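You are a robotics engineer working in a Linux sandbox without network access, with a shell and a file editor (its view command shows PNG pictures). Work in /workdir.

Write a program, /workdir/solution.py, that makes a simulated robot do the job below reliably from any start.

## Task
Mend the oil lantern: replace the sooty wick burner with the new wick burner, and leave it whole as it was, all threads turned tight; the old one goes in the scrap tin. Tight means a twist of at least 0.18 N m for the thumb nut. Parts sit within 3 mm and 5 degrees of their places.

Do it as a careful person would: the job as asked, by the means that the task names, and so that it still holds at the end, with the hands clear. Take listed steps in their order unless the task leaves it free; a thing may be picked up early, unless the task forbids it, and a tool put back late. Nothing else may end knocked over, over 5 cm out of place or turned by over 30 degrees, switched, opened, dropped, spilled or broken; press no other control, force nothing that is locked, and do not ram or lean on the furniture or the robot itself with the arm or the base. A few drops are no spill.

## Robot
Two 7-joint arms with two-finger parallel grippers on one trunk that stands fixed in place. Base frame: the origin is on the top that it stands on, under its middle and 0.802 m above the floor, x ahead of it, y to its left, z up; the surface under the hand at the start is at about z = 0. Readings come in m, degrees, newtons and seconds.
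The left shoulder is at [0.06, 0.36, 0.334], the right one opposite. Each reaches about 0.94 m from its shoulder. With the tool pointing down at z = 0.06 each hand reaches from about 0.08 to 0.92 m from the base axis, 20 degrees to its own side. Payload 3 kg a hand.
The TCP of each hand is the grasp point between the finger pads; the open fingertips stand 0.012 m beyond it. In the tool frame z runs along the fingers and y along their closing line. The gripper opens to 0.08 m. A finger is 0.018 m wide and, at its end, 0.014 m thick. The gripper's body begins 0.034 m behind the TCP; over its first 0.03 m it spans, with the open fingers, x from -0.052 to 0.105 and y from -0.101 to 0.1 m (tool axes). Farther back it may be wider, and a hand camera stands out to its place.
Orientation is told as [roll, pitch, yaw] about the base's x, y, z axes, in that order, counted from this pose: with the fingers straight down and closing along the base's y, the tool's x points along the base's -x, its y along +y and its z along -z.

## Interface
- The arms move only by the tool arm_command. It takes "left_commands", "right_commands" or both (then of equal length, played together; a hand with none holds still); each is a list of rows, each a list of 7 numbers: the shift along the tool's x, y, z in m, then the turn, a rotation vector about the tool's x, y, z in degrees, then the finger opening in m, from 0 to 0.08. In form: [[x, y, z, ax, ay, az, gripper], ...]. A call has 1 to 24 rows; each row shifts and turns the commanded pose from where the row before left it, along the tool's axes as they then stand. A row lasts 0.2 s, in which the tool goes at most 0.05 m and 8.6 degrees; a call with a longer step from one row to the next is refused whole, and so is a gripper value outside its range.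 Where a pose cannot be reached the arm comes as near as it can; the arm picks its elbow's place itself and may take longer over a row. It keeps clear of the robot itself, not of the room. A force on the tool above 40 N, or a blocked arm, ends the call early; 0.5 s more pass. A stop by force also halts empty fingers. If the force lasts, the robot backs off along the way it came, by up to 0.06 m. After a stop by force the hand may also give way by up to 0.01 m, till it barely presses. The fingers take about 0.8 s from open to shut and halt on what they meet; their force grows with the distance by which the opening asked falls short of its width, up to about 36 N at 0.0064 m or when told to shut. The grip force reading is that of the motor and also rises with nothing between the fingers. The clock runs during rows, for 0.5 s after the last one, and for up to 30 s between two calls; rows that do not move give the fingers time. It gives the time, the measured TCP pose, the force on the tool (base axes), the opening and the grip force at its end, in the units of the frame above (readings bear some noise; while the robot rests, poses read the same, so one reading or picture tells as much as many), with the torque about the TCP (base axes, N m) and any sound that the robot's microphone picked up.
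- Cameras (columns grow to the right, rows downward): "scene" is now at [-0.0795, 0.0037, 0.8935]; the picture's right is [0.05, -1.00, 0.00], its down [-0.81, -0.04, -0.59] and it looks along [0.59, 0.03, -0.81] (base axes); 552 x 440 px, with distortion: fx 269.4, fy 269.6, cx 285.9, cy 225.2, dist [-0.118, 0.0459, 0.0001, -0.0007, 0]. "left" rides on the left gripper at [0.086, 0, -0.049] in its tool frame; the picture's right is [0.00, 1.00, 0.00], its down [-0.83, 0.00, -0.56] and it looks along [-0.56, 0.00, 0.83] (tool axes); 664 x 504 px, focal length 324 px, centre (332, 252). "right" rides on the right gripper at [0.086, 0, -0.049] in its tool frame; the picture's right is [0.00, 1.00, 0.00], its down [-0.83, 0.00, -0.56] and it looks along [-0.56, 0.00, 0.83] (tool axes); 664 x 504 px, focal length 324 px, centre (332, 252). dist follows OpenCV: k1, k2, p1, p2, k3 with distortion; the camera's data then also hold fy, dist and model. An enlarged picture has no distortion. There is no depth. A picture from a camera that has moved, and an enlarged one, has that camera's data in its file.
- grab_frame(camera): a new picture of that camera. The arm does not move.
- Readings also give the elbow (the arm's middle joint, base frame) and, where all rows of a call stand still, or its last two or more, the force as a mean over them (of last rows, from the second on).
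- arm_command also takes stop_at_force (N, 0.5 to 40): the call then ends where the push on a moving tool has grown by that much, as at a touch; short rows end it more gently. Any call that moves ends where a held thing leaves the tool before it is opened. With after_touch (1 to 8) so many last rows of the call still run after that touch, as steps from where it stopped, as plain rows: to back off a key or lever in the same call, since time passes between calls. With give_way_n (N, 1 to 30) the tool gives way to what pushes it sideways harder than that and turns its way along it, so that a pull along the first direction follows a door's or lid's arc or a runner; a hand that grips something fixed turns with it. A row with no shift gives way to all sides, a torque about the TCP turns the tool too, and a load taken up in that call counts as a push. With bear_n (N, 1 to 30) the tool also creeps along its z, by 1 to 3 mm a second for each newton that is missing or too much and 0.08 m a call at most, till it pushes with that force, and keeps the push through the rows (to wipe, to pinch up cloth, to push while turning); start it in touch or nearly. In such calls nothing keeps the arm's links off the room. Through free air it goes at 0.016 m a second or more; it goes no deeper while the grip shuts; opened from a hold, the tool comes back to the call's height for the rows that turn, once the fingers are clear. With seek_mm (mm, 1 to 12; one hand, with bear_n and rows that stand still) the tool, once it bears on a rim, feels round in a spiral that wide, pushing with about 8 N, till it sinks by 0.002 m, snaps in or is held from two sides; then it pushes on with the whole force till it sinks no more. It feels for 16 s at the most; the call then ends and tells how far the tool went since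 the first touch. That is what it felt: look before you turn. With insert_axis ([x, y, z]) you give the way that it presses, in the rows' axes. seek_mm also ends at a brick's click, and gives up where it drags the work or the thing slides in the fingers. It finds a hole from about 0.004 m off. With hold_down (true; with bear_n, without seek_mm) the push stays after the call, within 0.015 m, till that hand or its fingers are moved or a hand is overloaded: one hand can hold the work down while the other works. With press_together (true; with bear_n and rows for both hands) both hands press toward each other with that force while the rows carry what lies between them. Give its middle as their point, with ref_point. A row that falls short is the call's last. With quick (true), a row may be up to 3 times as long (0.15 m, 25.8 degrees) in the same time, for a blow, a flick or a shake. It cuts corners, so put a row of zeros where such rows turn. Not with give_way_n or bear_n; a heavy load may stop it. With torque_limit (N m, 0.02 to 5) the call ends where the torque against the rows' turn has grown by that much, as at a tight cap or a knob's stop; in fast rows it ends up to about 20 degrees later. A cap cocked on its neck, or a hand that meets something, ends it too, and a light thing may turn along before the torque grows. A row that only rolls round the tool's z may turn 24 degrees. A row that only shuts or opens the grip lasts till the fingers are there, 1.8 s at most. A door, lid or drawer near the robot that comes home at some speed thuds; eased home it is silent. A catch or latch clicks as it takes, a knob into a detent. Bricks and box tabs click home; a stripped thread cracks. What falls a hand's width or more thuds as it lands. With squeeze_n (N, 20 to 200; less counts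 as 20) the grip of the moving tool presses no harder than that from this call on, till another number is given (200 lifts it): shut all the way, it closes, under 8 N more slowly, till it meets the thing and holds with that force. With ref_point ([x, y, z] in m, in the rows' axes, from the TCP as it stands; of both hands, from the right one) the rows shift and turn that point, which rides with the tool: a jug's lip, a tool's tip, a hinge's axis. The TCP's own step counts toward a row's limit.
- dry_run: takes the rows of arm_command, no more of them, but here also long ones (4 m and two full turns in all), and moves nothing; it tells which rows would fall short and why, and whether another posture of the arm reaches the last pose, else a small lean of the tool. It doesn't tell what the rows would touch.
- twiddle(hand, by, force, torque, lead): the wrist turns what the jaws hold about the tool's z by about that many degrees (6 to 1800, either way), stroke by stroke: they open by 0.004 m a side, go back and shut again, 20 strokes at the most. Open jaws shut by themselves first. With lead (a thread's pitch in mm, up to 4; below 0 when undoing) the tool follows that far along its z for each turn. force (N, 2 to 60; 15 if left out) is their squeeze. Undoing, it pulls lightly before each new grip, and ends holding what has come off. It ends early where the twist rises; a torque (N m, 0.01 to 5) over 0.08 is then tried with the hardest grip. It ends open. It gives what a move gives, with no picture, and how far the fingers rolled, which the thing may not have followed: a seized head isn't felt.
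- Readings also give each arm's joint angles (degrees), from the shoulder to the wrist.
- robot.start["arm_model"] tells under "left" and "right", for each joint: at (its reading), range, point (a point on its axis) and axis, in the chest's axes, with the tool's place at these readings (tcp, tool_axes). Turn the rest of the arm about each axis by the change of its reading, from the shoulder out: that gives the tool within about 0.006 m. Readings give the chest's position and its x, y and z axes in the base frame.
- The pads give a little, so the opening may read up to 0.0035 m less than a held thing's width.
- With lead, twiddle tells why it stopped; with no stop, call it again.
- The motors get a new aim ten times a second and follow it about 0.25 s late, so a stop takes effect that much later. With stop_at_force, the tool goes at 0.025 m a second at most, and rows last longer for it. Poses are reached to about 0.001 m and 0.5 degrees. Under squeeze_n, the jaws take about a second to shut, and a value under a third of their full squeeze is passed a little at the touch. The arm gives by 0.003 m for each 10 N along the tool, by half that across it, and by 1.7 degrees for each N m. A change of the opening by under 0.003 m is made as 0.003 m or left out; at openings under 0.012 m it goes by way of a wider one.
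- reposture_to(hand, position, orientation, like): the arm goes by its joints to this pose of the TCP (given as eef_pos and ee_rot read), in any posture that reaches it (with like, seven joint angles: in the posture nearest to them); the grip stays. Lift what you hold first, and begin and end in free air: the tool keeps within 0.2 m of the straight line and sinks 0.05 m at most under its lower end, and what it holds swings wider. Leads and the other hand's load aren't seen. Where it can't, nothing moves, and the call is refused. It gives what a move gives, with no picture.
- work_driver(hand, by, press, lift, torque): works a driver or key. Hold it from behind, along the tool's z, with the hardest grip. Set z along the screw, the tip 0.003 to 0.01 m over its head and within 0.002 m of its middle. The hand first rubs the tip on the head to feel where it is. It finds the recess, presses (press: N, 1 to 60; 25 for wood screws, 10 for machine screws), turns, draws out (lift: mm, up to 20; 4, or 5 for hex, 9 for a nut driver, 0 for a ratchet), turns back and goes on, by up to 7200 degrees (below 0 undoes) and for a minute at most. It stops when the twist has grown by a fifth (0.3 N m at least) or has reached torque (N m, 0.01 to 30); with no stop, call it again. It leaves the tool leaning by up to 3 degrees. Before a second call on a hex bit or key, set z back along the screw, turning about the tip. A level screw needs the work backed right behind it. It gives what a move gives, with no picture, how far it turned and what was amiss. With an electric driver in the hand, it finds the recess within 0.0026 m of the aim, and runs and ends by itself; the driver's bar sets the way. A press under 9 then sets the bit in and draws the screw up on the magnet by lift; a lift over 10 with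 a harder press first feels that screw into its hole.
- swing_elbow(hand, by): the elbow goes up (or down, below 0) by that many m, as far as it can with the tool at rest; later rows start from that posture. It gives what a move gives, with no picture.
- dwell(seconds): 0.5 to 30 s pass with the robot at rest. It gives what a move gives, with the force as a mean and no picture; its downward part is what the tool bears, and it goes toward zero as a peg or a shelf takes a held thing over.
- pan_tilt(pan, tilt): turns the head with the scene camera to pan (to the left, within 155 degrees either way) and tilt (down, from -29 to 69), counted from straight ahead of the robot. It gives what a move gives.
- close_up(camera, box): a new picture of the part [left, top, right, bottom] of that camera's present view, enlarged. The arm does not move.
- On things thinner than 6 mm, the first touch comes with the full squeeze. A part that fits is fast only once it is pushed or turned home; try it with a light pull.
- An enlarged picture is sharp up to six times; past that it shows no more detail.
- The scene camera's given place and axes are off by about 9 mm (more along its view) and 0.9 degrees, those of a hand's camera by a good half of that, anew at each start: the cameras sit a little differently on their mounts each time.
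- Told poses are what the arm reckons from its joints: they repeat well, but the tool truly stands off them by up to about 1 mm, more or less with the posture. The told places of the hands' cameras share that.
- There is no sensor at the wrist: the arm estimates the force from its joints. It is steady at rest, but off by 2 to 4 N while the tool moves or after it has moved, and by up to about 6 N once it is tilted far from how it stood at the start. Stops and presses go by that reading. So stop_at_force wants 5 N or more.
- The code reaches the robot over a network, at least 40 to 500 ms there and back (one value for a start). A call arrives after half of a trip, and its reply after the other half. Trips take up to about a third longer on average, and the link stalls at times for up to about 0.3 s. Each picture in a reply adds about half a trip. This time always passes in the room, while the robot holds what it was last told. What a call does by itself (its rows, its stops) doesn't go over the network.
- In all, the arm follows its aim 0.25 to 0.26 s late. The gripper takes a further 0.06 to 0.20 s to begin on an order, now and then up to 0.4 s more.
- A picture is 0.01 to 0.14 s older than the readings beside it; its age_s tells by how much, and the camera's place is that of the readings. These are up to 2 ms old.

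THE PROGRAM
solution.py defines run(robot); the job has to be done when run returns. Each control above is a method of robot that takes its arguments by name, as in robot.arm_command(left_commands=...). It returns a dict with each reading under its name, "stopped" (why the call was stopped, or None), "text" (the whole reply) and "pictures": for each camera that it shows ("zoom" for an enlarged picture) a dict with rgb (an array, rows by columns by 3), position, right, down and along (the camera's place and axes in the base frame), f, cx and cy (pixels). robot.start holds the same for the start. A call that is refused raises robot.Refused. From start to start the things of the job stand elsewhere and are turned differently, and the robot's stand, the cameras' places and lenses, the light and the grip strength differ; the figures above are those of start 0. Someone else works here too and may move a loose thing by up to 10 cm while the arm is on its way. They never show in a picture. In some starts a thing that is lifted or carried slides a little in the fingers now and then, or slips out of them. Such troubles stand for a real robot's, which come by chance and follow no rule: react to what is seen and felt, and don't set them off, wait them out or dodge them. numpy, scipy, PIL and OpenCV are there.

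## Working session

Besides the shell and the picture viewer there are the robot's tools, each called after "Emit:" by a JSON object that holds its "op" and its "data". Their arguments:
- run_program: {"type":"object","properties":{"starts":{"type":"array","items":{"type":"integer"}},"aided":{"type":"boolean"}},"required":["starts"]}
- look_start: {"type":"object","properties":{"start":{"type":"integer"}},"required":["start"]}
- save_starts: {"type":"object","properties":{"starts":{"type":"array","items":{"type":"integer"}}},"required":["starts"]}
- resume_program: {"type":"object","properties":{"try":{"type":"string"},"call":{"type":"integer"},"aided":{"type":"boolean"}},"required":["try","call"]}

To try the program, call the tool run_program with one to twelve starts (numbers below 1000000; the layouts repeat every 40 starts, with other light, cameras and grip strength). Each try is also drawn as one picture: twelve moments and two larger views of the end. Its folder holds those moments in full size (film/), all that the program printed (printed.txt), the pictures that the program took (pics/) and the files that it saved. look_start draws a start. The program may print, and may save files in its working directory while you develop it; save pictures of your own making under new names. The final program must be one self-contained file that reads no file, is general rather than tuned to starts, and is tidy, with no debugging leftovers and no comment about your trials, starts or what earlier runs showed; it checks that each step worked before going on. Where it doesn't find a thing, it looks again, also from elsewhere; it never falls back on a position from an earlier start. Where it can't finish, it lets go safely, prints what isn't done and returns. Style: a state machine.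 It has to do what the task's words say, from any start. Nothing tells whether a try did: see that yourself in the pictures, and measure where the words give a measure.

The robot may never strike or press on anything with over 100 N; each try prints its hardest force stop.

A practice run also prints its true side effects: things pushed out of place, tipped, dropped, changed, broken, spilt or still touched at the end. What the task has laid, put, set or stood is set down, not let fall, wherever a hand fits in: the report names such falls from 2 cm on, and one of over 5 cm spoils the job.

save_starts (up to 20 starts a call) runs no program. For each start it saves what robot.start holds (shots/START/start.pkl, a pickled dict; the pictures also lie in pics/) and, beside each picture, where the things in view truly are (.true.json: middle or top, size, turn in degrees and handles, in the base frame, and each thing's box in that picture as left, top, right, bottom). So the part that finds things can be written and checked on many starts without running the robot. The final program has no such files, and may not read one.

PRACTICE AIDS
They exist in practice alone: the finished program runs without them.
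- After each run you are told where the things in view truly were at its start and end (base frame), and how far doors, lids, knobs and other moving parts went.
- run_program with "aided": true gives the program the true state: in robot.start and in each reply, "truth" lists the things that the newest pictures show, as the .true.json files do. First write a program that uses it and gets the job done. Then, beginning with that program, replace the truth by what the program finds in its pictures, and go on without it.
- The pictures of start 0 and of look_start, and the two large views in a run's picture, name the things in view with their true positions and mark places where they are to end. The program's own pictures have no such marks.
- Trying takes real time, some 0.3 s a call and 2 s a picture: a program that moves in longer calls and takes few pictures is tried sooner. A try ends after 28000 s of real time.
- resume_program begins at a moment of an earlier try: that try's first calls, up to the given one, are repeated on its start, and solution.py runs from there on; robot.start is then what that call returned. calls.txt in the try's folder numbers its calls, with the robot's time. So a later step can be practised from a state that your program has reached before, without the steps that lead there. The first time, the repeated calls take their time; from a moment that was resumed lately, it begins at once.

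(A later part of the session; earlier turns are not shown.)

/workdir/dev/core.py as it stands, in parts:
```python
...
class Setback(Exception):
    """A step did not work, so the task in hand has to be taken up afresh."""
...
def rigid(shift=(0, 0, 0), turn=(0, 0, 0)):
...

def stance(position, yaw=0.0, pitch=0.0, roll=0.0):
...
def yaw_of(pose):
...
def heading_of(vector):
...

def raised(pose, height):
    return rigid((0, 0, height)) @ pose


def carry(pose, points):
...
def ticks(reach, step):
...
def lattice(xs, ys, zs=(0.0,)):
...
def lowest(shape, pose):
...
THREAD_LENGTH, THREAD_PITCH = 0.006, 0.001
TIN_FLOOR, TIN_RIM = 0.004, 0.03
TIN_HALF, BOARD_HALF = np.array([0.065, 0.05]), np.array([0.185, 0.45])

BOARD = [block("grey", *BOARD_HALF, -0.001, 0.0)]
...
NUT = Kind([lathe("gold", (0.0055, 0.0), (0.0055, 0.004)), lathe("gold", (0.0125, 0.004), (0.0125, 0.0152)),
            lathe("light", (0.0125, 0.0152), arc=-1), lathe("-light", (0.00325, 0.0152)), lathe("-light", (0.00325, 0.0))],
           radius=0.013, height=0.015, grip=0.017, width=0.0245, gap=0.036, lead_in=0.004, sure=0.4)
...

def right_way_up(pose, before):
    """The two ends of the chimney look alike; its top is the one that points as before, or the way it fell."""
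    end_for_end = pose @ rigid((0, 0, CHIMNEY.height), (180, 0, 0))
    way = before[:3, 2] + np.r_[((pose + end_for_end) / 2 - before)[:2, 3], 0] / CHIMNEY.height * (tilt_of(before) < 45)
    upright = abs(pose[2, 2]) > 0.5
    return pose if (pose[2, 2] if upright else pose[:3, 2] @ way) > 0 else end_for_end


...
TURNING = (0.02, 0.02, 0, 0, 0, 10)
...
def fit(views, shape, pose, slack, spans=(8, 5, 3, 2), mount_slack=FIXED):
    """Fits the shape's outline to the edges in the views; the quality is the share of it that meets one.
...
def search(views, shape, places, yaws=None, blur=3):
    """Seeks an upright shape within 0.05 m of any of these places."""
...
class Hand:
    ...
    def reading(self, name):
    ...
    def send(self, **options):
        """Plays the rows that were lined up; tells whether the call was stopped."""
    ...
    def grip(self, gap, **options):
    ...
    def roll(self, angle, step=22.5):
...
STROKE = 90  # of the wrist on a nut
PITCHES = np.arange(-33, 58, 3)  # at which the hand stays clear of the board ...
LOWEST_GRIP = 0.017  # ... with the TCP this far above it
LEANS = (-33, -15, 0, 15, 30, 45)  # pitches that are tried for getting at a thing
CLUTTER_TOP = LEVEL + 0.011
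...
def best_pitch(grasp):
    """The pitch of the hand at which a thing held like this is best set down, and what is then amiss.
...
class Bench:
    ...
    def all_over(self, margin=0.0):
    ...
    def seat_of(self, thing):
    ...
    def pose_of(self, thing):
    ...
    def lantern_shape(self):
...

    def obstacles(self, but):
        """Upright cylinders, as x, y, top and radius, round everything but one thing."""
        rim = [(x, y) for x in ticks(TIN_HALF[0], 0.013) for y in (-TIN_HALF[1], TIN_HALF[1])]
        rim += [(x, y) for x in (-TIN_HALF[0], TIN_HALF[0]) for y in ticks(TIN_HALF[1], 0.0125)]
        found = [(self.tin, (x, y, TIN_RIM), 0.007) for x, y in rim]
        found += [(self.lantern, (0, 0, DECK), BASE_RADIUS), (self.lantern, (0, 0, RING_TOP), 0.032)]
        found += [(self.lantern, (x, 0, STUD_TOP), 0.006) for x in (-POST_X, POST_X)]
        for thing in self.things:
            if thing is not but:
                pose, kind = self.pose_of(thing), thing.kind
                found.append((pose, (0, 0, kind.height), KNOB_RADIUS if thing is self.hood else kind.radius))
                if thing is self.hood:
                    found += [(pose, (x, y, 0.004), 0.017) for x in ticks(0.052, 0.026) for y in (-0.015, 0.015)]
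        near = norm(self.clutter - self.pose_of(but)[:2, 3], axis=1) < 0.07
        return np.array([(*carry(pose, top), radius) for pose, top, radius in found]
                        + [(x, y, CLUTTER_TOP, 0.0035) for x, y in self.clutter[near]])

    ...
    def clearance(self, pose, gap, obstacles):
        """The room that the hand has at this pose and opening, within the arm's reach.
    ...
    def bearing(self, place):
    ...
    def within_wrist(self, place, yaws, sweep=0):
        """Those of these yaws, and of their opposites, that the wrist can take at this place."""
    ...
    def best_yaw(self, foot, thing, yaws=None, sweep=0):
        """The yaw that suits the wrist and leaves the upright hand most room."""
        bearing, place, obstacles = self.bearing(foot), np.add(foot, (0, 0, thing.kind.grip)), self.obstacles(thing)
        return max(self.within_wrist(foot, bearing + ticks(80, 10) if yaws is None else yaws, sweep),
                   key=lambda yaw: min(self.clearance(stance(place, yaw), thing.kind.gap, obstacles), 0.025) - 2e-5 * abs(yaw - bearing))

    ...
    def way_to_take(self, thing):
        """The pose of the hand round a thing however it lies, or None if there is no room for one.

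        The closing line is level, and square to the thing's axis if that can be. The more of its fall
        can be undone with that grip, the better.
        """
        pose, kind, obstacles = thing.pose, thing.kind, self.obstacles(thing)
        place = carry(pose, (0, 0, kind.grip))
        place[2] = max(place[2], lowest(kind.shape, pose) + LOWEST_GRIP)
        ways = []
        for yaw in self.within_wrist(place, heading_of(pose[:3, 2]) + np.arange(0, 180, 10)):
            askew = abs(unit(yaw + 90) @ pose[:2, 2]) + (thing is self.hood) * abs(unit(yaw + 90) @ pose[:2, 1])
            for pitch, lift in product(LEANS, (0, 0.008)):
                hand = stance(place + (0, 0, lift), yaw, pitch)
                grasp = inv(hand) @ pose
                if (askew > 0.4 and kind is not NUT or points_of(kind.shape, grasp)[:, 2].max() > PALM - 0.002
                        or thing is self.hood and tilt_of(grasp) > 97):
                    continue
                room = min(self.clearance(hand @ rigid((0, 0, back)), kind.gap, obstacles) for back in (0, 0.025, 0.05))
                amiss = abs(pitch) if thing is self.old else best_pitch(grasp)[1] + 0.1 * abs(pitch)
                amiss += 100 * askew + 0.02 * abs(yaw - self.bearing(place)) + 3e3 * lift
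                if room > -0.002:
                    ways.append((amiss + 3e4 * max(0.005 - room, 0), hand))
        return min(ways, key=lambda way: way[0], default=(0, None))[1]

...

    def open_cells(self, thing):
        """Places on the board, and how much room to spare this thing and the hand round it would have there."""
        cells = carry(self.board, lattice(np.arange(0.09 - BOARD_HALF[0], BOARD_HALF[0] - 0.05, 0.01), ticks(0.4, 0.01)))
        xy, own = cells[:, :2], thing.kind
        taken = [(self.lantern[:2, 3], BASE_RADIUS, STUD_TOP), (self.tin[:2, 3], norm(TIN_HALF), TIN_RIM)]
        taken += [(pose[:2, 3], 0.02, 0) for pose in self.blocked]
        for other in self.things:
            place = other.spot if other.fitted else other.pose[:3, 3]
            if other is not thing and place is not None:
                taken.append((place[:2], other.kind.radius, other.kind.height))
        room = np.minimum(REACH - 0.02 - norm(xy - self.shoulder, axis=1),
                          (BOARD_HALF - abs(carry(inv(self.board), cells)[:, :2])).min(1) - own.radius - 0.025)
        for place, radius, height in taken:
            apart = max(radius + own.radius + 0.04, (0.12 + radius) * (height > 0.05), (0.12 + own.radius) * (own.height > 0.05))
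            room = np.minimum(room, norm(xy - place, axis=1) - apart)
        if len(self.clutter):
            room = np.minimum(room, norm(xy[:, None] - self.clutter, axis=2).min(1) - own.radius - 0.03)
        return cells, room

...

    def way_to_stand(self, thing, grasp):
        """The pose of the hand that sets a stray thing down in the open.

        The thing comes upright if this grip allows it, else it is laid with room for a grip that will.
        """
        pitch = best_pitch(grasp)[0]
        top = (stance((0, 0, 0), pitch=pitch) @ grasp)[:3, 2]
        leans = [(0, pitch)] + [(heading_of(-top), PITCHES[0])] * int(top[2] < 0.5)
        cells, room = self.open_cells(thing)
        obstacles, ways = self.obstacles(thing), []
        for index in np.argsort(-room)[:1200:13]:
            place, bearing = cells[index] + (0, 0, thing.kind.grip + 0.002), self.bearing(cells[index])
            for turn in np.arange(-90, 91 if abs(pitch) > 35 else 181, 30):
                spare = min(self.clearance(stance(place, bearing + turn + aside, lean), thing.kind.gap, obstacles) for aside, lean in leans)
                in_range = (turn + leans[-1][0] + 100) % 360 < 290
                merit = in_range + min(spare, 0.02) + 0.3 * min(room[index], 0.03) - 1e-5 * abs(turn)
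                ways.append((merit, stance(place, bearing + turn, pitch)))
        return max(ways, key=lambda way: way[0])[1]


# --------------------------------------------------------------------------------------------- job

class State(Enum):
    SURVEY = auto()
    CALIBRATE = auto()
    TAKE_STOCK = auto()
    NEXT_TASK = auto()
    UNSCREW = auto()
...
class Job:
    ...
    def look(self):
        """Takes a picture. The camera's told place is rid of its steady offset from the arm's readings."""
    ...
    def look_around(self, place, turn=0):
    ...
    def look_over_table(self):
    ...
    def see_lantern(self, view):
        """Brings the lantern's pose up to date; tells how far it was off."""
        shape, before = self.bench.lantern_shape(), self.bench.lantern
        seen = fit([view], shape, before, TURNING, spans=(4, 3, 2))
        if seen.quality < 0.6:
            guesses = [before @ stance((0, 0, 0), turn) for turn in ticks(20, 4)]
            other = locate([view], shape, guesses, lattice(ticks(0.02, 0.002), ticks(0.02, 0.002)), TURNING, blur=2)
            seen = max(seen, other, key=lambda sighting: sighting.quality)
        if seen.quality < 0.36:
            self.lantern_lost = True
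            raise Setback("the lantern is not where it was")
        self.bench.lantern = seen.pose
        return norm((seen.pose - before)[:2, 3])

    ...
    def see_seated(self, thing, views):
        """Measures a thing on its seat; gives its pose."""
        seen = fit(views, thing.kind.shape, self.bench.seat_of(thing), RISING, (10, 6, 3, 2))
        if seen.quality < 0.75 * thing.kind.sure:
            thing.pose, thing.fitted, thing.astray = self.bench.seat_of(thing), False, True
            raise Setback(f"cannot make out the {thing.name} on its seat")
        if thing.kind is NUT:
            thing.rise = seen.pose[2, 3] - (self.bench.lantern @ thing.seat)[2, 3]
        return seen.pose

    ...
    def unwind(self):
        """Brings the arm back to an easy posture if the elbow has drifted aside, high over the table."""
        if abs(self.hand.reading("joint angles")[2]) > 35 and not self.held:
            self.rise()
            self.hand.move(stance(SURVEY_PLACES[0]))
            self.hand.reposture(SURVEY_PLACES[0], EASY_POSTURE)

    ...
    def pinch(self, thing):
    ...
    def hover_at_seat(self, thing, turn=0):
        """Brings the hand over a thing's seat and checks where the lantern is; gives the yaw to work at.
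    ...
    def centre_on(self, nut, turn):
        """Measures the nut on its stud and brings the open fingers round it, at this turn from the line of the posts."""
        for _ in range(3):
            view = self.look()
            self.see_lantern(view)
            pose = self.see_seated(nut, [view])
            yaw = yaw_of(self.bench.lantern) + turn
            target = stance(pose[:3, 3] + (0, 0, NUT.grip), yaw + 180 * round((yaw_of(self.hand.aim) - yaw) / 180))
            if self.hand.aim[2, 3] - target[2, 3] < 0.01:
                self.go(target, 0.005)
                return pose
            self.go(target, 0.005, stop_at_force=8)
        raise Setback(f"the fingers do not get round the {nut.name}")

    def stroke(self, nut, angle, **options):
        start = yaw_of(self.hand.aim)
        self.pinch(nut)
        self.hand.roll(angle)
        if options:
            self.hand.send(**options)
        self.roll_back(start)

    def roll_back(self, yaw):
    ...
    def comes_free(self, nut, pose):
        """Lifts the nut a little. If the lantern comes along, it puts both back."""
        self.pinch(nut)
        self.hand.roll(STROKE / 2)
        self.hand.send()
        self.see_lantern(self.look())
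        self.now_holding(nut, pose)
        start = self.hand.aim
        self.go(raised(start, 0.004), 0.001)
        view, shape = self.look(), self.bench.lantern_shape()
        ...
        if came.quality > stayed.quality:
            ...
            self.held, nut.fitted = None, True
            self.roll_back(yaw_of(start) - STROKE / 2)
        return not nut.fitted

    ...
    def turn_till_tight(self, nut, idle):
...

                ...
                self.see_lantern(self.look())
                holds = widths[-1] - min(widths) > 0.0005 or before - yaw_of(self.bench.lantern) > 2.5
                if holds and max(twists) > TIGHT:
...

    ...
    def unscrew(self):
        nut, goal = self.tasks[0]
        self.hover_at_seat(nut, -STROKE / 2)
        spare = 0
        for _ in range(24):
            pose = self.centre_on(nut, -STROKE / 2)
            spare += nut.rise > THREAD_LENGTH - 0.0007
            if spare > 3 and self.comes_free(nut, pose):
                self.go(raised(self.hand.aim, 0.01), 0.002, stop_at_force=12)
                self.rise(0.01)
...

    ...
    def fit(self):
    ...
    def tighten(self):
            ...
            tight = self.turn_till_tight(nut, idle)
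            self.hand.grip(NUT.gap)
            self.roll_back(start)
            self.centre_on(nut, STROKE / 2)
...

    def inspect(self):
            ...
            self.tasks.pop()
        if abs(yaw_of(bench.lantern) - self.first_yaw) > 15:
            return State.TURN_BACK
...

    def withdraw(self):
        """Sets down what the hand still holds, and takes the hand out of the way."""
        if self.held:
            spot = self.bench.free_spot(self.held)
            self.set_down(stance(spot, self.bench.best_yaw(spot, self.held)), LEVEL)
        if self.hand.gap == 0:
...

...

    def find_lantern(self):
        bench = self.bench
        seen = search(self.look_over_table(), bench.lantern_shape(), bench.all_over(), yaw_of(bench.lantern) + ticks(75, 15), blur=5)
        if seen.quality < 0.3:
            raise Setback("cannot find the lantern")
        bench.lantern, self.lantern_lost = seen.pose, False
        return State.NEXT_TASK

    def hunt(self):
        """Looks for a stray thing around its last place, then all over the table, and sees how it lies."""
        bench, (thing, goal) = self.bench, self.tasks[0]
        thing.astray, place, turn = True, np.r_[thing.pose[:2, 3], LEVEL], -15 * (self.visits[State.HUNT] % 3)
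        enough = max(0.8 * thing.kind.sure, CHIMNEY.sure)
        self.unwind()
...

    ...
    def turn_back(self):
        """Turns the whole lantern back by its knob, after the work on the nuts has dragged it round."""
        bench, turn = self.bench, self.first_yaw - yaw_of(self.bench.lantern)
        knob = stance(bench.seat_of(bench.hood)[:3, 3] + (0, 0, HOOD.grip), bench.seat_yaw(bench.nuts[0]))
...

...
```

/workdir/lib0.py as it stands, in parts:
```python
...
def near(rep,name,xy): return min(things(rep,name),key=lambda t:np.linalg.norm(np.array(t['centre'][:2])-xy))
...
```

```bash
cd /workdir/dev; cp core.py core_037.py; python3 - <<'EOF'
s=open('core.py').read()
def rep(a,b,n=1):
    global s
    assert s.count(a)==n,(s.count(a),a)
    s=s.replace(a,b)

# --- way_to_stand and helpers
rep('''def right_way_up(pose, before):''','''def grip_point(kind, pose):
    """Where the TCP goes to take a thing however it lies, with the fingertips clear of what bears it."""
    place = carry(pose, (0, 0, kind.grip))
    return np.r_[place[:2], max(place[2], lowest(kind.shape, pose) + LOWEST_GRIP)]


def right_way_up(pose, before):''')
rep('''TIN_FLOOR, TIN_RIM = 0.004, 0.03
''','''TIN_FLOOR, TIN_RIM = 0.004, 0.03
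LOWEST_GRIP = 0.017  # of the TCP over the board
''')
rep('''PITCHES = np.arange(-33, 58, 3)  # at which the hand stays clear of the board ...
LOWEST_GRIP = 0.017  # ... with the TCP this far above it
''','''PITCHES = np.arange(-33, 58, 3)  # at which the hand stays clear of the board at its lowest grip
''')
rep('''        place = carry(pose, (0, 0, kind.grip))
        place[2] = max(place[2], lowest(kind.shape, pose) + LOWEST_GRIP)
        ways = []
''','''        place, ways = grip_point(kind, pose), []
''')
rep('''    def obstacles(self, but):
        """Upright cylinders, as x, y, top and radius, round everything but one thing."""''','''    def obstacles(self, but, place=None):
        """Upright cylinders, as x, y, top and radius, round everything but one thing; of the clutter, what is near."""''')
rep('''        near = norm(self.clutter - self.pose_of(but)[:2, 3], axis=1) < 0.07
''','''        near = norm(self.clutter - (self.pose_of(but)[:3, 3] if place is None else place)[:2], axis=1) < 0.11
''')
rep('''        bearing, place, obstacles = self.bearing(foot), np.add(foot, (0, 0, thing.kind.grip)), self.obstacles(thing)''',
'''        bearing, place, obstacles = self.bearing(foot), np.add(foot, (0, 0, thing.kind.grip)), self.obstacles(thing, foot)''')
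rep('''    def open_cells(self, thing):
        """Places on the board, and how much room to spare this thing and the hand round it would have there."""
        cells = carry(self.board, lattice(np.arange(0.09 - BOARD_HALF[0], BOARD_HALF[0] - 0.05, 0.01), ticks(0.4, 0.01)))
''','''    def open_cells(self, thing, step=0.01, briefly=False):
        """Places on the board, and how much room to spare this thing and the hand round it would have there.

        Briefly, it may also lie where others are to be parked.
        """
        cells = carry(self.board, lattice(np.arange(0.09 - BOARD_HALF[0], BOARD_HALF[0] - 0.05, step), ticks(0.4, step)))
''')
rep('''            if other is not thing and place is not None:
''','''            if other is not thing and place is not None and not (briefly and other.fitted):
''')
a=s.index('    def way_to_stand(self, thing, grasp):'); b=s.index('# --------------------------------------------------------------------------------------------- job')
s=s[:a]+'''    def way_to_stand(self, thing, grasp):
        """The pose of the hand that sets a stray thing down in the open.

        The thing comes upright if this grip allows it. Else it is laid with room for a grip that will,
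        even if it rolls a little.
        """
        kind, pitch = thing.kind, best_pitch(grasp)[0]
        down = stance((0, 0, 0), pitch=pitch)
        middle = carry(down @ grasp, (0, 0, kind.height / 2))
        down[:3, 3] = *-middle[:2], max(-lowest(kind.shape, down @ grasp), LOWEST_GRIP)
        laid, poses = down @ grasp, [down]
        if laid[2, 2] < 0.5:
            again = stance(grip_point(kind, laid), heading_of(-laid[:3, 2]), PITCHES[0])
            poses += [again @ rigid((0, rolled, 0)) for rolled in (-0.025, 0.025)]
        cells, room = self.open_cells(thing, 0.025, briefly=len(poses) > 1)
        ways = []
        for index in np.argsort(-room)[:150]:
            obstacles = self.obstacles(thing, cells[index])
            for turn in np.arange(-75, 91 if abs(pitch) > 35 else 166, 30):
                if (turn + yaw_of(poses[-1]) + 80) % 360 < 250:
                    frame = stance(cells[index], self.bearing(cells[index]) + turn)
                    spare = min(self.clearance(frame @ pose, kind.gap, obstacles) for pose in poses)
                    ways.append((min(spare, 0.018) + 0.1 * min(room[index], 0.02) - 1e-5 * abs(turn), frame @ down))
        return max(ways, key=lambda way: way[0])[1]


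'''+s[b:]

# --- lantern
rep('''        if seen.quality < 0.36:
            self.lantern_lost = True''','''        if seen.quality < 0.48:
            self.lantern_lost = True''')
a=s.index('    def find_lantern(self):'); b=s.index('    def hunt(self):')
s=s[:a]+'''    def find_lantern(self):
        """Seeks the lantern all over the board. Unless the nuts show otherwise, it has turned by the lesser way."""
        bench, shape = self.bench, self.bench.lantern_shape()
        rough = search(self.look_over_table(), shape, bench.all_over(), yaw_of(bench.lantern) + ticks(90, 15), blur=5).pose
        views = self.look_around(rough[:3, 3])
        same, opposite = (fit(views, shape, rough @ stance((0, 0, 0), turn), TURNING) for turn in (0, 180))
        seen = opposite if opposite.quality > same.quality + 0.04 else same
        if seen.quality < 0.3:
            raise Setback("cannot find the lantern")
        bench.lantern, self.lantern_lost = seen.pose, False
        return State.NEXT_TASK

'''+s[b:]
rep('''            thing.pose, thing.fitted, thing.astray = self.bench.seat_of(thing), False, True
''','''            thing.pose, thing.fitted, thing.astray = self.bench.seat_of(thing), False, True
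            self.lantern_lost = True
''')
rep('''def raised(pose, height):''','''def turn_between(first, second):
    """The lesser turn from the one yaw to the other."""
    return (second - first + 180) % 360 - 180


def raised(pose, height):''')
rep('''        if abs(yaw_of(bench.lantern) - self.first_yaw) > 15:''','''        if abs(turn_between(self.first_yaw, yaw_of(bench.lantern))) > 15:''')
rep('''        bench, turn = self.bench, self.first_yaw - yaw_of(self.bench.lantern)''','''        bench, turn = self.bench, turn_between(yaw_of(self.bench.lantern), self.first_yaw)''')
rep('''or before - yaw_of(self.bench.lantern) > 2.5''','''or turn_between(before, yaw_of(self.bench.lantern)) < -2.5''')

# --- nut
rep('''            yaw = yaw_of(self.bench.lantern) + turn
            target = stance(pose[:3, 3] + (0, 0, NUT.grip), yaw + 180 * round((yaw_of(self.hand.aim) - yaw) / 180))
''','''            yaws = [yaw + turn for yaw in self.bench.within_wrist(pose[:3, 3], [yaw_of(self.bench.lantern)], STROKE / 2 - 5)
                    if abs(yaw + turn - yaw_of(self.hand.aim)) < 60]
            if not yaws:
                raise Setback("the lantern has turned farther than the wrist can follow")
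            target = stance(pose[:3, 3] + (0, 0, NUT.grip), yaws[0])
''')
rep('''        self.pinch(nut)
        self.hand.roll(STROKE / 2)
        self.hand.send()
        self.see_lantern(self.look())
''','''        self.pinch(nut)
        self.see_lantern(self.look())
''')
rep('''            self.roll_back(yaw_of(start) - STROKE / 2)
''','''            self.hand.grip(NUT.gap)
''')
rep('''        nut, goal = self.tasks[0]
        self.hover_at_seat(nut, -STROKE / 2)
        spare = 0
        for _ in range(24):
            pose = self.centre_on(nut, -STROKE / 2)
            spare += nut.rise > THREAD_LENGTH - 0.0007
            if spare > 3 and self.comes_free(nut, pose):
''','''        """Runs a nut up its stud, and two turns on to be sure. One that is at the top already is only lifted."""
        nut, goal = self.tasks[0]
        self.hover_at_seat(nut, -STROKE / 2)
        spare = None
        for _ in range(24):
            pose = self.centre_on(nut, -STROKE / 2)
            at_top = nut.rise > THREAD_LENGTH - 0.0007
            spare = 3 * (not at_top) if spare is None else spare - at_top
            if spare <= 0 and self.comes_free(nut, pose):
''')
rep('''        """Brings the arm back to an easy posture if the elbow has drifted aside, high over the table."""
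        if abs(self.hand.reading("joint angles")[2]) > 35 and not self.held:
''','''        """Brings the arm back to an easy posture, high over the table, if its elbow or wrist has wound round."""
        joints = self.hand.reading("joint angles")
        if abs(joints[2]) > (70 if self.held else 35) or not -205 < joints[6] < 115:
''')
rep('''        """Sets down what the hand still holds, and takes the hand out of the way."""
        if self.held:
''','''        """Sets down what the hand still holds, and takes the hand out of the way."""
        self.unwind()
        if self.held:
''')
open('core.py','w').write(s)
EOF
cat mk.sh ex.sh; head -20 ov.py; ./mk.sh; python3 t13.py 037_start7; python3 t13.py 037_start3
```

```text
#!/bin/sh
cd /workdir/dev && cat core.py hook.py > ../solution.py && python3 -m py_compile ../solution.py && echo built
#!/bin/sh
cd /workdir/dev && cat core.py hook.py $1 > ../solution.py && python3 -m py_compile ../solution.py && echo built
# overlay recorded fits: python3 ov.py run cols scale rec[,rec..]   (rec or rec:viewindex, or pN for a bare picture)
import sys,json,glob,pickle,cv2,numpy as np
from core import *
sys.path.insert(0,'/workdir')
from mont import mont
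np.set_printoptions(precision=4,suppress=True,linewidth=200)
LENS0=np.array([[0,0.8271,0.562,-0.086],[1,0,0,0],[0,0.562,-0.8271,0.049],[0,0,0,1]])
def rundir(r): return sorted(glob.glob(f'/workdir/runs/{r}*'))[0]
def picture(run,n):
    ns=[int(l.split()[0]) for l in open(run+'/calls.txt') if 'grab_frame' in l or 'close_up' in l]
    F=[x for x in sorted(glob.glob(f'{run}/pics/*.png'),key=lambda x:int(x.split('/')[-1].split('_')[0])) if not x.split('/')[-1].startswith('000')]
    assert len(ns)==len(F),(len(ns),len(F))
    f=F[ns.index(n)]
    p=json.load(open(f[:-3]+'json'));p['rgb']=cv2.imread(f)[:,:,::-1];return p
def mkview(run,d):
    v=View(picture(run,d['n']),d['hand'] if 'hand' in d else d['told']@inv(LENS0),inv(d['told'])@d['camera'],d['grey']);v.screens=[Hull(c) for c in d['screens']];return v
def recs(run): return pickle.load(open(run+'/recs.pkl','rb'))
def draw(v,shape,pose,scale=2,label=''):
    im=cv2.resize((np.clip(v.rgb*185,0,255)).astype(np.uint8)[:,:,::-1],None,fx=scale,fy=scale,interpolation=cv2.INTER_CUBIC)
    for cue,X,N in v.outline(shape,pose):
built
137 first thumb nut [  0.578  -0.35    0.028 -43.264   0.      0.   ] turn -44 room 0.0581 top [0.98 0.18 0.  ] grasp tilt 90 10 3s
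154 first thumb nut [ 0.598 -0.386  0.027 71.305 54.    -0.   ] turn 74 room 0.0149 top [-1.    0.    0.01] grasp tilt 143 180 3s
174 first thumb nut [  0.579  -0.347   0.028 -13.264  -3.      0.   ] turn -15 room 0.0524 top [1.   0.   0.02] grasp tilt 92 0 3s
213 first thumb nut [ 0.641 -0.472  0.029 34.391 36.     0.   ] turn 45 room 0.0249 top [-1.    0.01 -0.02] grasp tilt 127 180 3s
235 first thumb nut [  0.573  -0.352   0.027 -73.264  57.      0.   ] turn -74 room 0.0062 top [-1.    0.05 -0.  ] grasp tilt 147 175 4s
262 first thumb nut [  0.579  -0.347   0.027 -13.264   0.      0.   ] turn -15 room 0.0542 top [ 1.   -0.    0.01] grasp tilt 89 0 3s
282 first thumb nut [ 0.674 -0.517  0.027 30.338 57.    -0.   ] turn 45 room 0.0062 top [0. 0. 1.] grasp tilt 57 180 2s
313 first thumb nut [  0.573  -0.354   0.027 -73.264  57.      0.   ] turn -74 room 0.0062 top [-1.   -0.    0.02] grasp tilt 146 -180 4s
349 first thumb nut [  0.579  -0.347   0.027 -13.264   0.      0.   ] turn -15 room 0.05 top [1. 0. 0.] grasp tilt 90 0 3s
370 first thumb nut [ 0.674 -0.517  0.027 30.338 57.    -0.   ] turn 45 room 0.0059 top [-0. -0.  1.] grasp tilt 57 -180 1s
497 second thumb nut [  0.6    -0.425   0.029 -51.352 -24.      0.   ] turn -45 room 0.0422 top [0.99 0.16 0.02] grasp tilt 112 10 3s
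503 second thumb nut [  0.6    -0.425   0.029 -51.352 -24.      0.   ] turn -45 room 0.0422 top [0.99 0.16 0.02] grasp tilt 112 10 3s
336 chimney [  0.577  -0.469   0.038 -24.993   0.      0.   ] turn -13 room 0.0622 top [ 0.98 -0.17 -0.01] grasp tilt 91 -10 3s
359 chimney [ 0.569 -0.454  0.038 90.146  0.     0.   ] turn 101 room 0.066 top [ 1.    0.   -0.01] grasp tilt 91 0 3s
381 chimney [ 0.569 -0.454  0.038 90.146  0.     0.   ] turn 101 room 0.0656 top [ 1.   -0.    0.01] grasp tilt 89 0 3s
402 chimney [ 0.568 -0.453  0.038 90.146  0.     0.   ] turn 101 room 0.0655 top [ 1.  0. -0.] grasp tilt 90 0 3s
423 chimney [ 0.568 -0.454  0.038 90.146  0.     0.   ] turn 101 room 0.0656 top [1.   0.   0.01] grasp tilt 90 0 3s
444 chimney [ 0.532 -0.495  0.105 -0.609 57.    -0.   ] turn 15 room 0.0549 top [-0.28  0.    0.96] grasp tilt 74 180 1s
451 chimney [ 0.532 -0.495  0.105 -0.609 57.    -0.   ] turn 15 room 0.0549 top [-0.28  0.    0.96] grasp tilt 74 180 1s
```

```bash
cd /workdir/dev; python3 - <<'EOF'
s=open('core.py').read()
def rep(a,b,n=1):
    global s
    assert s.count(a)==n,(s.count(a),a)
    s=s.replace(a,b)
rep('max(-lowest(kind.shape, down @ grasp), LOWEST_GRIP)\n','max(-lowest(kind.shape, down @ grasp), LOWEST_GRIP) + 0.002\n')
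rep('spare = 3 * (not at_top) if spare','spare = 4 * (not at_top) if spare')
rep('Runs a nut up its stud, and two turns on to be sure.','Runs a nut up its stud, and some strokes on to be sure.')
open('core.py','w').write(s)
EOF
python3 t13.py 037_start7 | cut -c1-90; ./ex.sh inj2.py
```

```text
137 first thumb nut [  0.578  -0.35    0.03  -43.264   0.      0.   ] turn -44 room 0.0781
154 first thumb nut [  0.598  -0.328   0.029 -70.676  54.     -0.   ] turn -74 room 0.0202
174 first thumb nut [  0.579  -0.347   0.03  -13.264  -3.      0.   ] turn -15 room 0.0717
213 first thumb nut [ 0.641 -0.472  0.031 34.391 36.     0.   ] turn 45 room 0.0249 top [-
235 first thumb nut [  0.573  -0.378   0.029 -76.072  57.      0.   ] turn -74 room 0.0226
262 first thumb nut [  0.579  -0.347   0.029 -13.264   0.      0.   ] turn -15 room 0.0742
282 first thumb nut [ 0.549 -0.52   0.029 -3.21  57.    -0.   ] turn 15 room 0.0264 top [0
313 first thumb nut [  0.572  -0.379   0.029 -76.072  57.      0.   ] turn -74 room 0.0215
349 first thumb nut [  0.579  -0.347   0.029 -13.264   0.      0.   ] turn -15 room 0.07 t
370 first thumb nut [ 0.55  -0.52   0.029 -3.21  57.    -0.   ] turn 15 room 0.0262 top [-
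497 second thumb nut [  0.6    -0.425   0.031 -51.352 -24.      0.   ] turn -45 room 0.042
503 second thumb nut [  0.6    -0.425   0.031 -51.352 -24.      0.   ] turn -45 room 0.042
built
```

Emit:
{"op": "run_program", "data": {"starts": [1,2,3,4,5,6,7,8], "aided": true}}

```text
start 1: the program ran to its end; ended at 1390 s after 776 calls; force stops 0; side effects: none; picture: runs/038_start1/film.png
truly, at the start (base frame, m): lantern base middle [0.691, -0.18, 0.088], turned 62.0 degrees; new wick burner middle [0.713, -0.441, 0.033], turned 78.0 degrees; glass chimney middle [0.691, -0.18, 0.1], turned 62.0 degrees; lantern hood middle [0.691, -0.18, 0.17], turned 62.0 degrees; thumb nut middle [0.667, -0.226, 0.163], turned 62.0 degrees; thumb nut middle [0.716, -0.134, 0.163], turned 62.0 degrees; sooty wick burner middle [0.691, -0.18, 0.073], turned 62.0 degrees; scrap tin top [0.657, 0.163, 0.014], turned 89.0 degrees; scrap tin middle [0.657, 0.163, 0.025], turned 89.0 degrees; lantern leaflet middle [0.301, -0.24, 0.133], turned 98.0 degrees; grey work board middle [0.639, -0.166, 0.01], turned 89.0 degrees
truly, at the end (base frame, m): lantern base middle [0.69, -0.176, 0.088], turned 63.0 degrees; new wick burner middle [0.69, -0.175, 0.073], turned 166.0 degrees; glass chimney middle [0.69, -0.175, 0.1], turned 62.0 degrees; lantern hood middle [0.69, -0.176, 0.17], turned 63.0 degrees; thumb nut middle [0.666, -0.222, 0.163], turned 127.0 degrees; thumb nut middle [0.713, -0.129, 0.163], turned 66.0 degrees; sooty wick burner middle [0.664, 0.168, 0.037], turned 42.0 degrees; scrap tin top [0.657, 0.164, 0.014], turned 89.0 degrees; lantern leaflet middle [0.301, -0.24, 0.133], turned 98.0 degrees
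UNSCREW: the second thumb nut slipped out of the fingers
TAKE_OFF: the sooty burner slipped out of the fingers
FIT: the new burner slipped out of the fingers
FIT: the second thumb nut slipped out of the fingers
The lantern is mended.

start 2: the program ran to its end; ended at 1549 s after 778 calls; force stops 0; side effects: none; picture: runs/038_start2/film.png
truly, at the start (base frame, m): lantern base middle [0.734, -0.133, 0.088], turned 72.0 degrees; new wick burner middle [0.595, -0.326, 0.033], turned 41.0 degrees; glass chimney middle [0.734, -0.133, 0.1], turned 72.0 degrees; lantern hood middle [0.734, -0.133, 0.17], turned 72.0 degrees; thumb nut middle [0.718, -0.182, 0.163], turned 72.0 degrees; thumb nut middle [0.75, -0.083, 0.163], turned 72.0 degrees; sooty wick burner middle [0.734, -0.133, 0.073], turned 72.0 degrees; scrap tin top [0.655, 0.21, 0.014], turned 90.0 degrees; lantern leaflet middle [0.334, -0.122, 0.133], turned 88.0 degrees; scrap tin middle [0.655, 0.21, 0.025], turned 90.0 degrees; grey work board middle [0.64, -0.12, 0.01], turned 90.0 degrees
truly, at the end (base frame, m): lantern base middle [0.732, -0.134, 0.088], turned 69.0 degrees; new wick burner middle [0.732, -0.133, 0.073], turned 71.0 degrees; glass chimney middle [0.732, -0.133, 0.1], turned 68.0 degrees; lantern hood middle [0.732, -0.133, 0.17], turned 69.0 degrees; thumb nut middle [0.713, -0.182, 0.163], turned -174.0 degrees; thumb nut middle [0.751, -0.085, 0.163], turned 129.0 degrees; sooty wick burner middle [0.661, 0.215, 0.037], turned 35.0 degrees; scrap tin top [0.655, 0.21, 0.014], turned 90.0 degrees; lantern leaflet middle [0.334, -0.122, 0.133], turned 88.0 degrees
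UNSCREW: the first thumb nut slipped out of the fingers
UNSCREW: the second thumb nut slipped out of the fingers
FIT: the first thumb nut slipped out of the fingers
The lantern is mended.

start 3: the program ran to its end; ended at 1248 s after 719 calls; force stops 0; side effects: none; picture: runs/038_start3/film.png
truly, at the start (base frame, m): lantern base middle [0.676, -0.103, 0.088], turned 74.0 degrees; new wick burner middle [0.756, -0.332, 0.033], turned 176.0 degrees; glass chimney middle [0.676, -0.103, 0.1], turned 74.0 degrees; lantern hood middle [0.676, -0.103, 0.17], turned 74.0 degrees; thumb nut middle [0.661, -0.153, 0.163], turned 74.0 degrees; thumb nut middle [0.69, -0.053, 0.163], turned 74.0 degrees; sooty wick burner middle [0.676, -0.103, 0.073], turned 74.0 degrees; scrap tin top [0.647, 0.211, 0.014], turned 91.0 degrees; scrap tin middle [0.647, 0.211, 0.025], turned 91.0 degrees; lantern leaflet middle [0.299, -0.169, 0.133], turned 92.0 degrees; grey work board middle [0.635, -0.119, 0.01], turned 91.0 degrees
truly, at the end (base frame, m): lantern base middle [0.672, -0.104, 0.088], turned 76.0 degrees; new wick burner middle [0.673, -0.104, 0.073], turned -115.0 degrees; glass chimney middle [0.673, -0.104, 0.1], turned 75.0 degrees; lantern hood middle [0.673, -0.103, 0.17], turned 77.0 degrees; thumb nut middle [0.66, -0.154, 0.163], turned -35.0 degrees; thumb nut middle [0.685, -0.053, 0.163], turned 152.0 degrees; sooty wick burner middle [0.654, 0.217, 0.037], turned 39.0 degrees; scrap tin top [0.647, 0.211, 0.014], turned 91.0 degrees; lantern leaflet middle [0.299, -0.169, 0.133], turned 92.0 degrees
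FIT: the chimney slipped out of the fingers
FIT: the first thumb nut slipped out of the fingers
The lantern is mended.

start 4: the program ran to its end; ended at 1815 s after 578 calls; force stops 0; side effects: none; picture: runs/038_start4/film.png
truly, at the start (base frame, m): lantern base middle [0.553, -0.078, 0.088], turned 109.0 degrees; new wick burner middle [0.712, -0.188, 0.033], turned 153.0 degrees; glass chimney middle [0.553, -0.078, 0.1], turned 109.0 degrees; lantern hood middle [0.553, -0.078, 0.17], turned 109.0 degrees; thumb nut middle [0.57, -0.128, 0.163], turned 109.0 degrees; thumb nut middle [0.536, -0.029, 0.163], turned 109.0 degrees; sooty wick burner middle [0.553, -0.078, 0.073], turned 109.0 degrees; scrap tin top [0.597, 0.16, 0.014], turned 90.0 degrees; scrap tin middle [0.597, 0.16, 0.025], turned 90.0 degrees; grey work board middle [0.583, -0.17, 0.01], turned 90.0 degrees
truly, at the end (base frame, m): lantern base middle [0.552, -0.079, 0.088], turned 111.0 degrees; new wick burner middle [0.552, -0.079, 0.073], turned -117.0 degrees; glass chimney middle [0.364, -0.167, 0.027], turned 166.0 degrees; lantern hood middle [0.531, -0.348, 0.029], turned -103.0 degrees; thumb nut middle [0.615, -0.545, 0.018], turned 15.0 degrees; thumb nut middle [0.658, -0.239, 0.018], turned -142.0 degrees; sooty wick burner middle [0.597, 0.161, 0.037], turned 35.0 degrees; scrap tin top [0.597, 0.16, 0.014], turned 90.0 degrees
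UNSCREW: the first thumb nut slipped out of the fingers
PARK: the hood slipped out of the fingers
RETRIEVE: the hood slipped out of the fingers
FIT: the chimney slipped out of the fingers
SHOVE: there is no room to get at the chimney
SHOVE: there is no room to get at the chimney
SHOVE: there is no room to get at the chimney
SHOVE: there is no room to get at the chimney
SHOVE: there is no room to get at the chimney
SHOVE: there is no room to get at the chimney
SHOVE: there is no room to get at the chimney
SHOVE: there is no room to get at the chimney
SHOVE: there is no room to get at the chimney
SHOVE: there is no room to get at the chimney
SHOVE: there is no room to get at the chimney
SHOVE: there is no room to get at the chimney
SHOVE: there is no room to get at the chimney
SHOVE: there is no room to get at the chimney
SHOVE: there is no room to get at the chimney
Not done: fit the chimney.
Not done: fit the hood.
Not done: fit the first thumb nut.
Not done: fit the second thumb nut.

start 5: the program ran to its end; ended at 1559 s after 810 calls; force stops 1, the hardest at 50 N; side effects: none; picture: runs/038_start5/film.png
truly, at the start (base frame, m): lantern base middle [0.559, -0.052, 0.088], turned 107.0 degrees; new wick burner middle [0.639, -0.433, 0.033], turned -135.0 degrees; glass chimney middle [0.559, -0.052, 0.1], turned 107.0 degrees; lantern hood middle [0.559, -0.052, 0.17], turned 107.0 degrees; thumb nut middle [0.575, -0.101, 0.163], turned 107.0 degrees; thumb nut middle [0.543, -0.002, 0.163], turned 107.0 degrees; sooty wick burner middle [0.559, -0.052, 0.073], turned 107.0 degrees; scrap tin top [0.607, 0.178, 0.014], turned 90.0 degrees; scrap tin middle [0.607, 0.178, 0.025], turned 90.0 degrees; grey work board middle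 [0.59, -0.152, 0.01], turned 90.0 degrees; lantern leaflet middle [0.269, -0.105, 0.133], turned 87.0 degrees
truly, at the end (base frame, m): lantern base middle [0.556, -0.052, 0.088], turned 109.0 degrees; new wick burner middle [0.556, -0.052, 0.073], turned -14.0 degrees; glass chimney middle [0.556, -0.051, 0.1], turned 109.0 degrees; lantern hood middle [0.556, -0.053, 0.17], turned 109.0 degrees; thumb nut middle [0.573, -0.101, 0.163], turned 171.0 degrees; thumb nut middle [0.539, -0.003, 0.163], turned -96.0 degrees; sooty wick burner middle [0.609, 0.18, 0.037], turned 35.0 degrees; scrap tin top [0.608, 0.178, 0.014], turned 90.0 degrees
UNSCREW: the first thumb nut slipped out of the fingers
FIT: the chimney slipped out of the fingers
HUNT: the hand was stopped on its way
FIT: the second thumb nut slipped out of the fingers
The lantern is mended.

start 6: the program ran to its end; ended at 1568 s after 824 calls; force stops 0; side effects: none; picture: runs/038_start6/film.png
truly, at the start (base frame, m): lantern base middle [0.647, -0.085, 0.088], turned 82.0 degrees; new wick burner middle [0.505, -0.101, 0.033], turned 61.0 degrees; glass chimney middle [0.647, -0.085, 0.1], turned 82.0 degrees; lantern hood middle [0.647, -0.085, 0.17], turned 82.0 degrees; thumb nut middle [0.64, -0.137, 0.163], turned 82.0 degrees; thumb nut middle [0.655, -0.034, 0.163], turned 82.0 degrees; sooty wick burner middle [0.647, -0.085, 0.073], turned 82.0 degrees; scrap tin top [0.6, 0.229, 0.014], turned 90.0 degrees; scrap tin middle [0.6, 0.229, 0.025], turned 90.0 degrees; grey work board middle [0.585, -0.101, 0.01], turned 90.0 degrees
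truly, at the end (base frame, m): lantern base middle [0.64, -0.087, 0.088], turned 81.0 degrees; new wick burner middle [0.639, -0.087, 0.073], turned 77.0 degrees; glass chimney middle [0.639, -0.087, 0.1], turned 81.0 degrees; lantern hood middle [0.639, -0.088, 0.17], turned 81.0 degrees; thumb nut middle [0.632, -0.138, 0.163], turned 149.0 degrees; thumb nut middle [0.647, -0.035, 0.163], turned -160.0 degrees; sooty wick burner middle [0.604, 0.234, 0.037], turned 37.0 degrees; scrap tin top [0.6, 0.229, 0.014], turned 90.0 degrees
UNSCREW: the second thumb nut slipped out of the fingers
PICK_UP: the chimney does not stand where it should
FIT: the first thumb nut slipped out of the fingers
FIT: the second thumb nut slipped out of the fingers
The lantern is mended.

start 7: the program ran to its end; ended at 928 s after 400 calls; force stops 28, the hardest at 73 N; side effects: lantern hood is still touched; lantern nut1 is still touched; picture: runs/038_start7/film.png
truly, at the start (base frame, m): lantern base middle [0.627, -0.085, 0.088], turned 48.0 degrees; new wick burner middle [0.733, -0.407, 0.033], turned 168.0 degrees; glass chimney middle [0.627, -0.085, 0.1], turned 48.0 degrees; lantern hood middle [0.627, -0.085, 0.17], turned 48.0 degrees; thumb nut middle [0.592, -0.124, 0.163], turned 48.0 degrees; thumb nut middle [0.661, -0.046, 0.163], turned 48.0 degrees; sooty wick burner middle [0.627, -0.085, 0.073], turned 48.0 degrees; scrap tin top [0.655, 0.21, 0.014], turned 90.0 degrees; scrap tin middle [0.655, 0.21, 0.025], turned 90.0 degrees; grey work board middle [0.64, -0.12, 0.01], turned 90.0 degrees; lantern leaflet middle [0.298, -0.086, 0.133], turned 78.0 degrees
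truly, at the end (base frame, m): lantern base middle [0.462, -0.332, 0.315], turned -5.0 degrees; new wick burner middle [0.748, -0.37, 0.025], turned -174.0 degrees; glass chimney middle [0.458, -0.331, 0.326], turned -5.0 degrees; lantern hood middle [0.445, -0.331, 0.416], turned -6.0 degrees; thumb nut middle [0.705, -0.26, 0.018], turned 104.0 degrees; thumb nut middle [0.492, -0.335, 0.406], turned 102.0 degrees; sooty wick burner middle [0.464, -0.332, 0.3], turned -5.0 degrees; scrap tin top [0.656, 0.21, 0.014], turned 90.0 degrees; lantern leaflet middle [0.298, -0.086, 0.133], turned 78.0 degrees
UNSCREW: the first thumb nut slipped out of the fingers
UNSCREW: the second thumb nut slipped out of the fingers
RETRIEVE: the hand was stopped on its way
STAND_UP: the hand was stopped on its way
STAND_UP: the hand was stopped on its way
STAND_UP: the hand was stopped on its way
STAND_UP: the hand was stopped on its way
STAND_UP: the hand was stopped on its way
STAND_UP: the hand was stopped on its way
STAND_UP: the hand was stopped on its way
STAND_UP: the hand was stopped on its way
STAND_UP: the hand was stopped on its way
STAND_UP: the hand was stopped on its way
STAND_UP: the hand was stopped on its way
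STAND_UP: the hand was stopped on its way
STAND_UP: the hand was stopped on its way
STAND_UP: the hand was stopped on its way
STAND_UP: the hand was stopped on its way
STAND_UP: the hand was stopped on its way
Not done: park the second thumb nut.
Not done: park the hood.
Not done: park the chimney.
Not done: scrap the sooty burner.
Not done: fit the new burner.
Not done: fit the chimney.
Not done: fit the hood.
Not done: fit the first thumb nut.
Not done: fit the second thumb nut.
WITHDRAW: the hand was stopped on its way
WITHDRAW: the hand was stopped on its way
WITHDRAW: the hand was stopped on its way
WITHDRAW: the hand was stopped on its way
WITHDRAW: the hand was stopped on its way
WITHDRAW: the hand was stopped on its way
WITHDRAW: the hand was stopped on its way
WITHDRAW: the hand was stopped on its way
WITHDRAW: the hand was stopped on its way
WITHDRAW: the hand was stopped on its way
WITHDRAW: the hand was stopped on its way
WITHDRAW: the second thumb nut slipped out of the fingers

start 8: the program ran to its end; ended at 1667 s after 761 calls; force stops 0; side effects: none; picture: runs/038_start8/film.png
truly, at the start (base frame, m): lantern base middle [0.588, -0.051, 0.088], turned 82.0 degrees; new wick burner middle [0.684, -0.234, 0.033], turned -71.0 degrees; glass chimney middle [0.588, -0.051, 0.1], turned 82.0 degrees; lantern hood middle [0.588, -0.051, 0.17], turned 82.0 degrees; thumb nut middle [0.58, -0.102, 0.163], turned 82.0 degrees; thumb nut middle [0.596, 0.001, 0.163], turned 82.0 degrees; sooty wick burner middle [0.588, -0.051, 0.073], turned 82.0 degrees; scrap tin top [0.647, 0.159, 0.014], turned 90.0 degrees; lantern leaflet middle [0.281, -0.119, 0.133], turned 99.0 degrees; scrap tin middle [0.647, 0.159, 0.025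], turned 90.0 degrees; grey work board middle [0.631, -0.171, 0.01], turned 90.0 degrees
truly, at the end (base frame, m): lantern base middle [0.582, -0.054, 0.088], turned 84.0 degrees; new wick burner middle [0.581, -0.055, 0.073], turned 65.0 degrees; glass chimney middle [0.581, -0.054, 0.1], turned 83.0 degrees; lantern hood middle [0.581, -0.055, 0.17], turned 84.0 degrees; thumb nut middle [0.576, -0.106, 0.163], turned -33.0 degrees; thumb nut middle [0.587, -0.003, 0.163], turned 144.0 degrees; sooty wick burner middle [0.651, 0.162, 0.037], turned 35.0 degrees; scrap tin top [0.647, 0.159, 0.014], turned 90.0 degrees; lantern leaflet middle [0.281, -0.119, 0.133], turned 99.0 degrees
UNSCREW: the first thumb nut slipped out of the fingers
FIT: the new burner slipped out of the fingers
RETRIEVE: the hand was stopped on its way
RETRIEVE: the hand was stopped on its way
RETRIEVE: the hand was stopped on its way
The lantern is mended.
```

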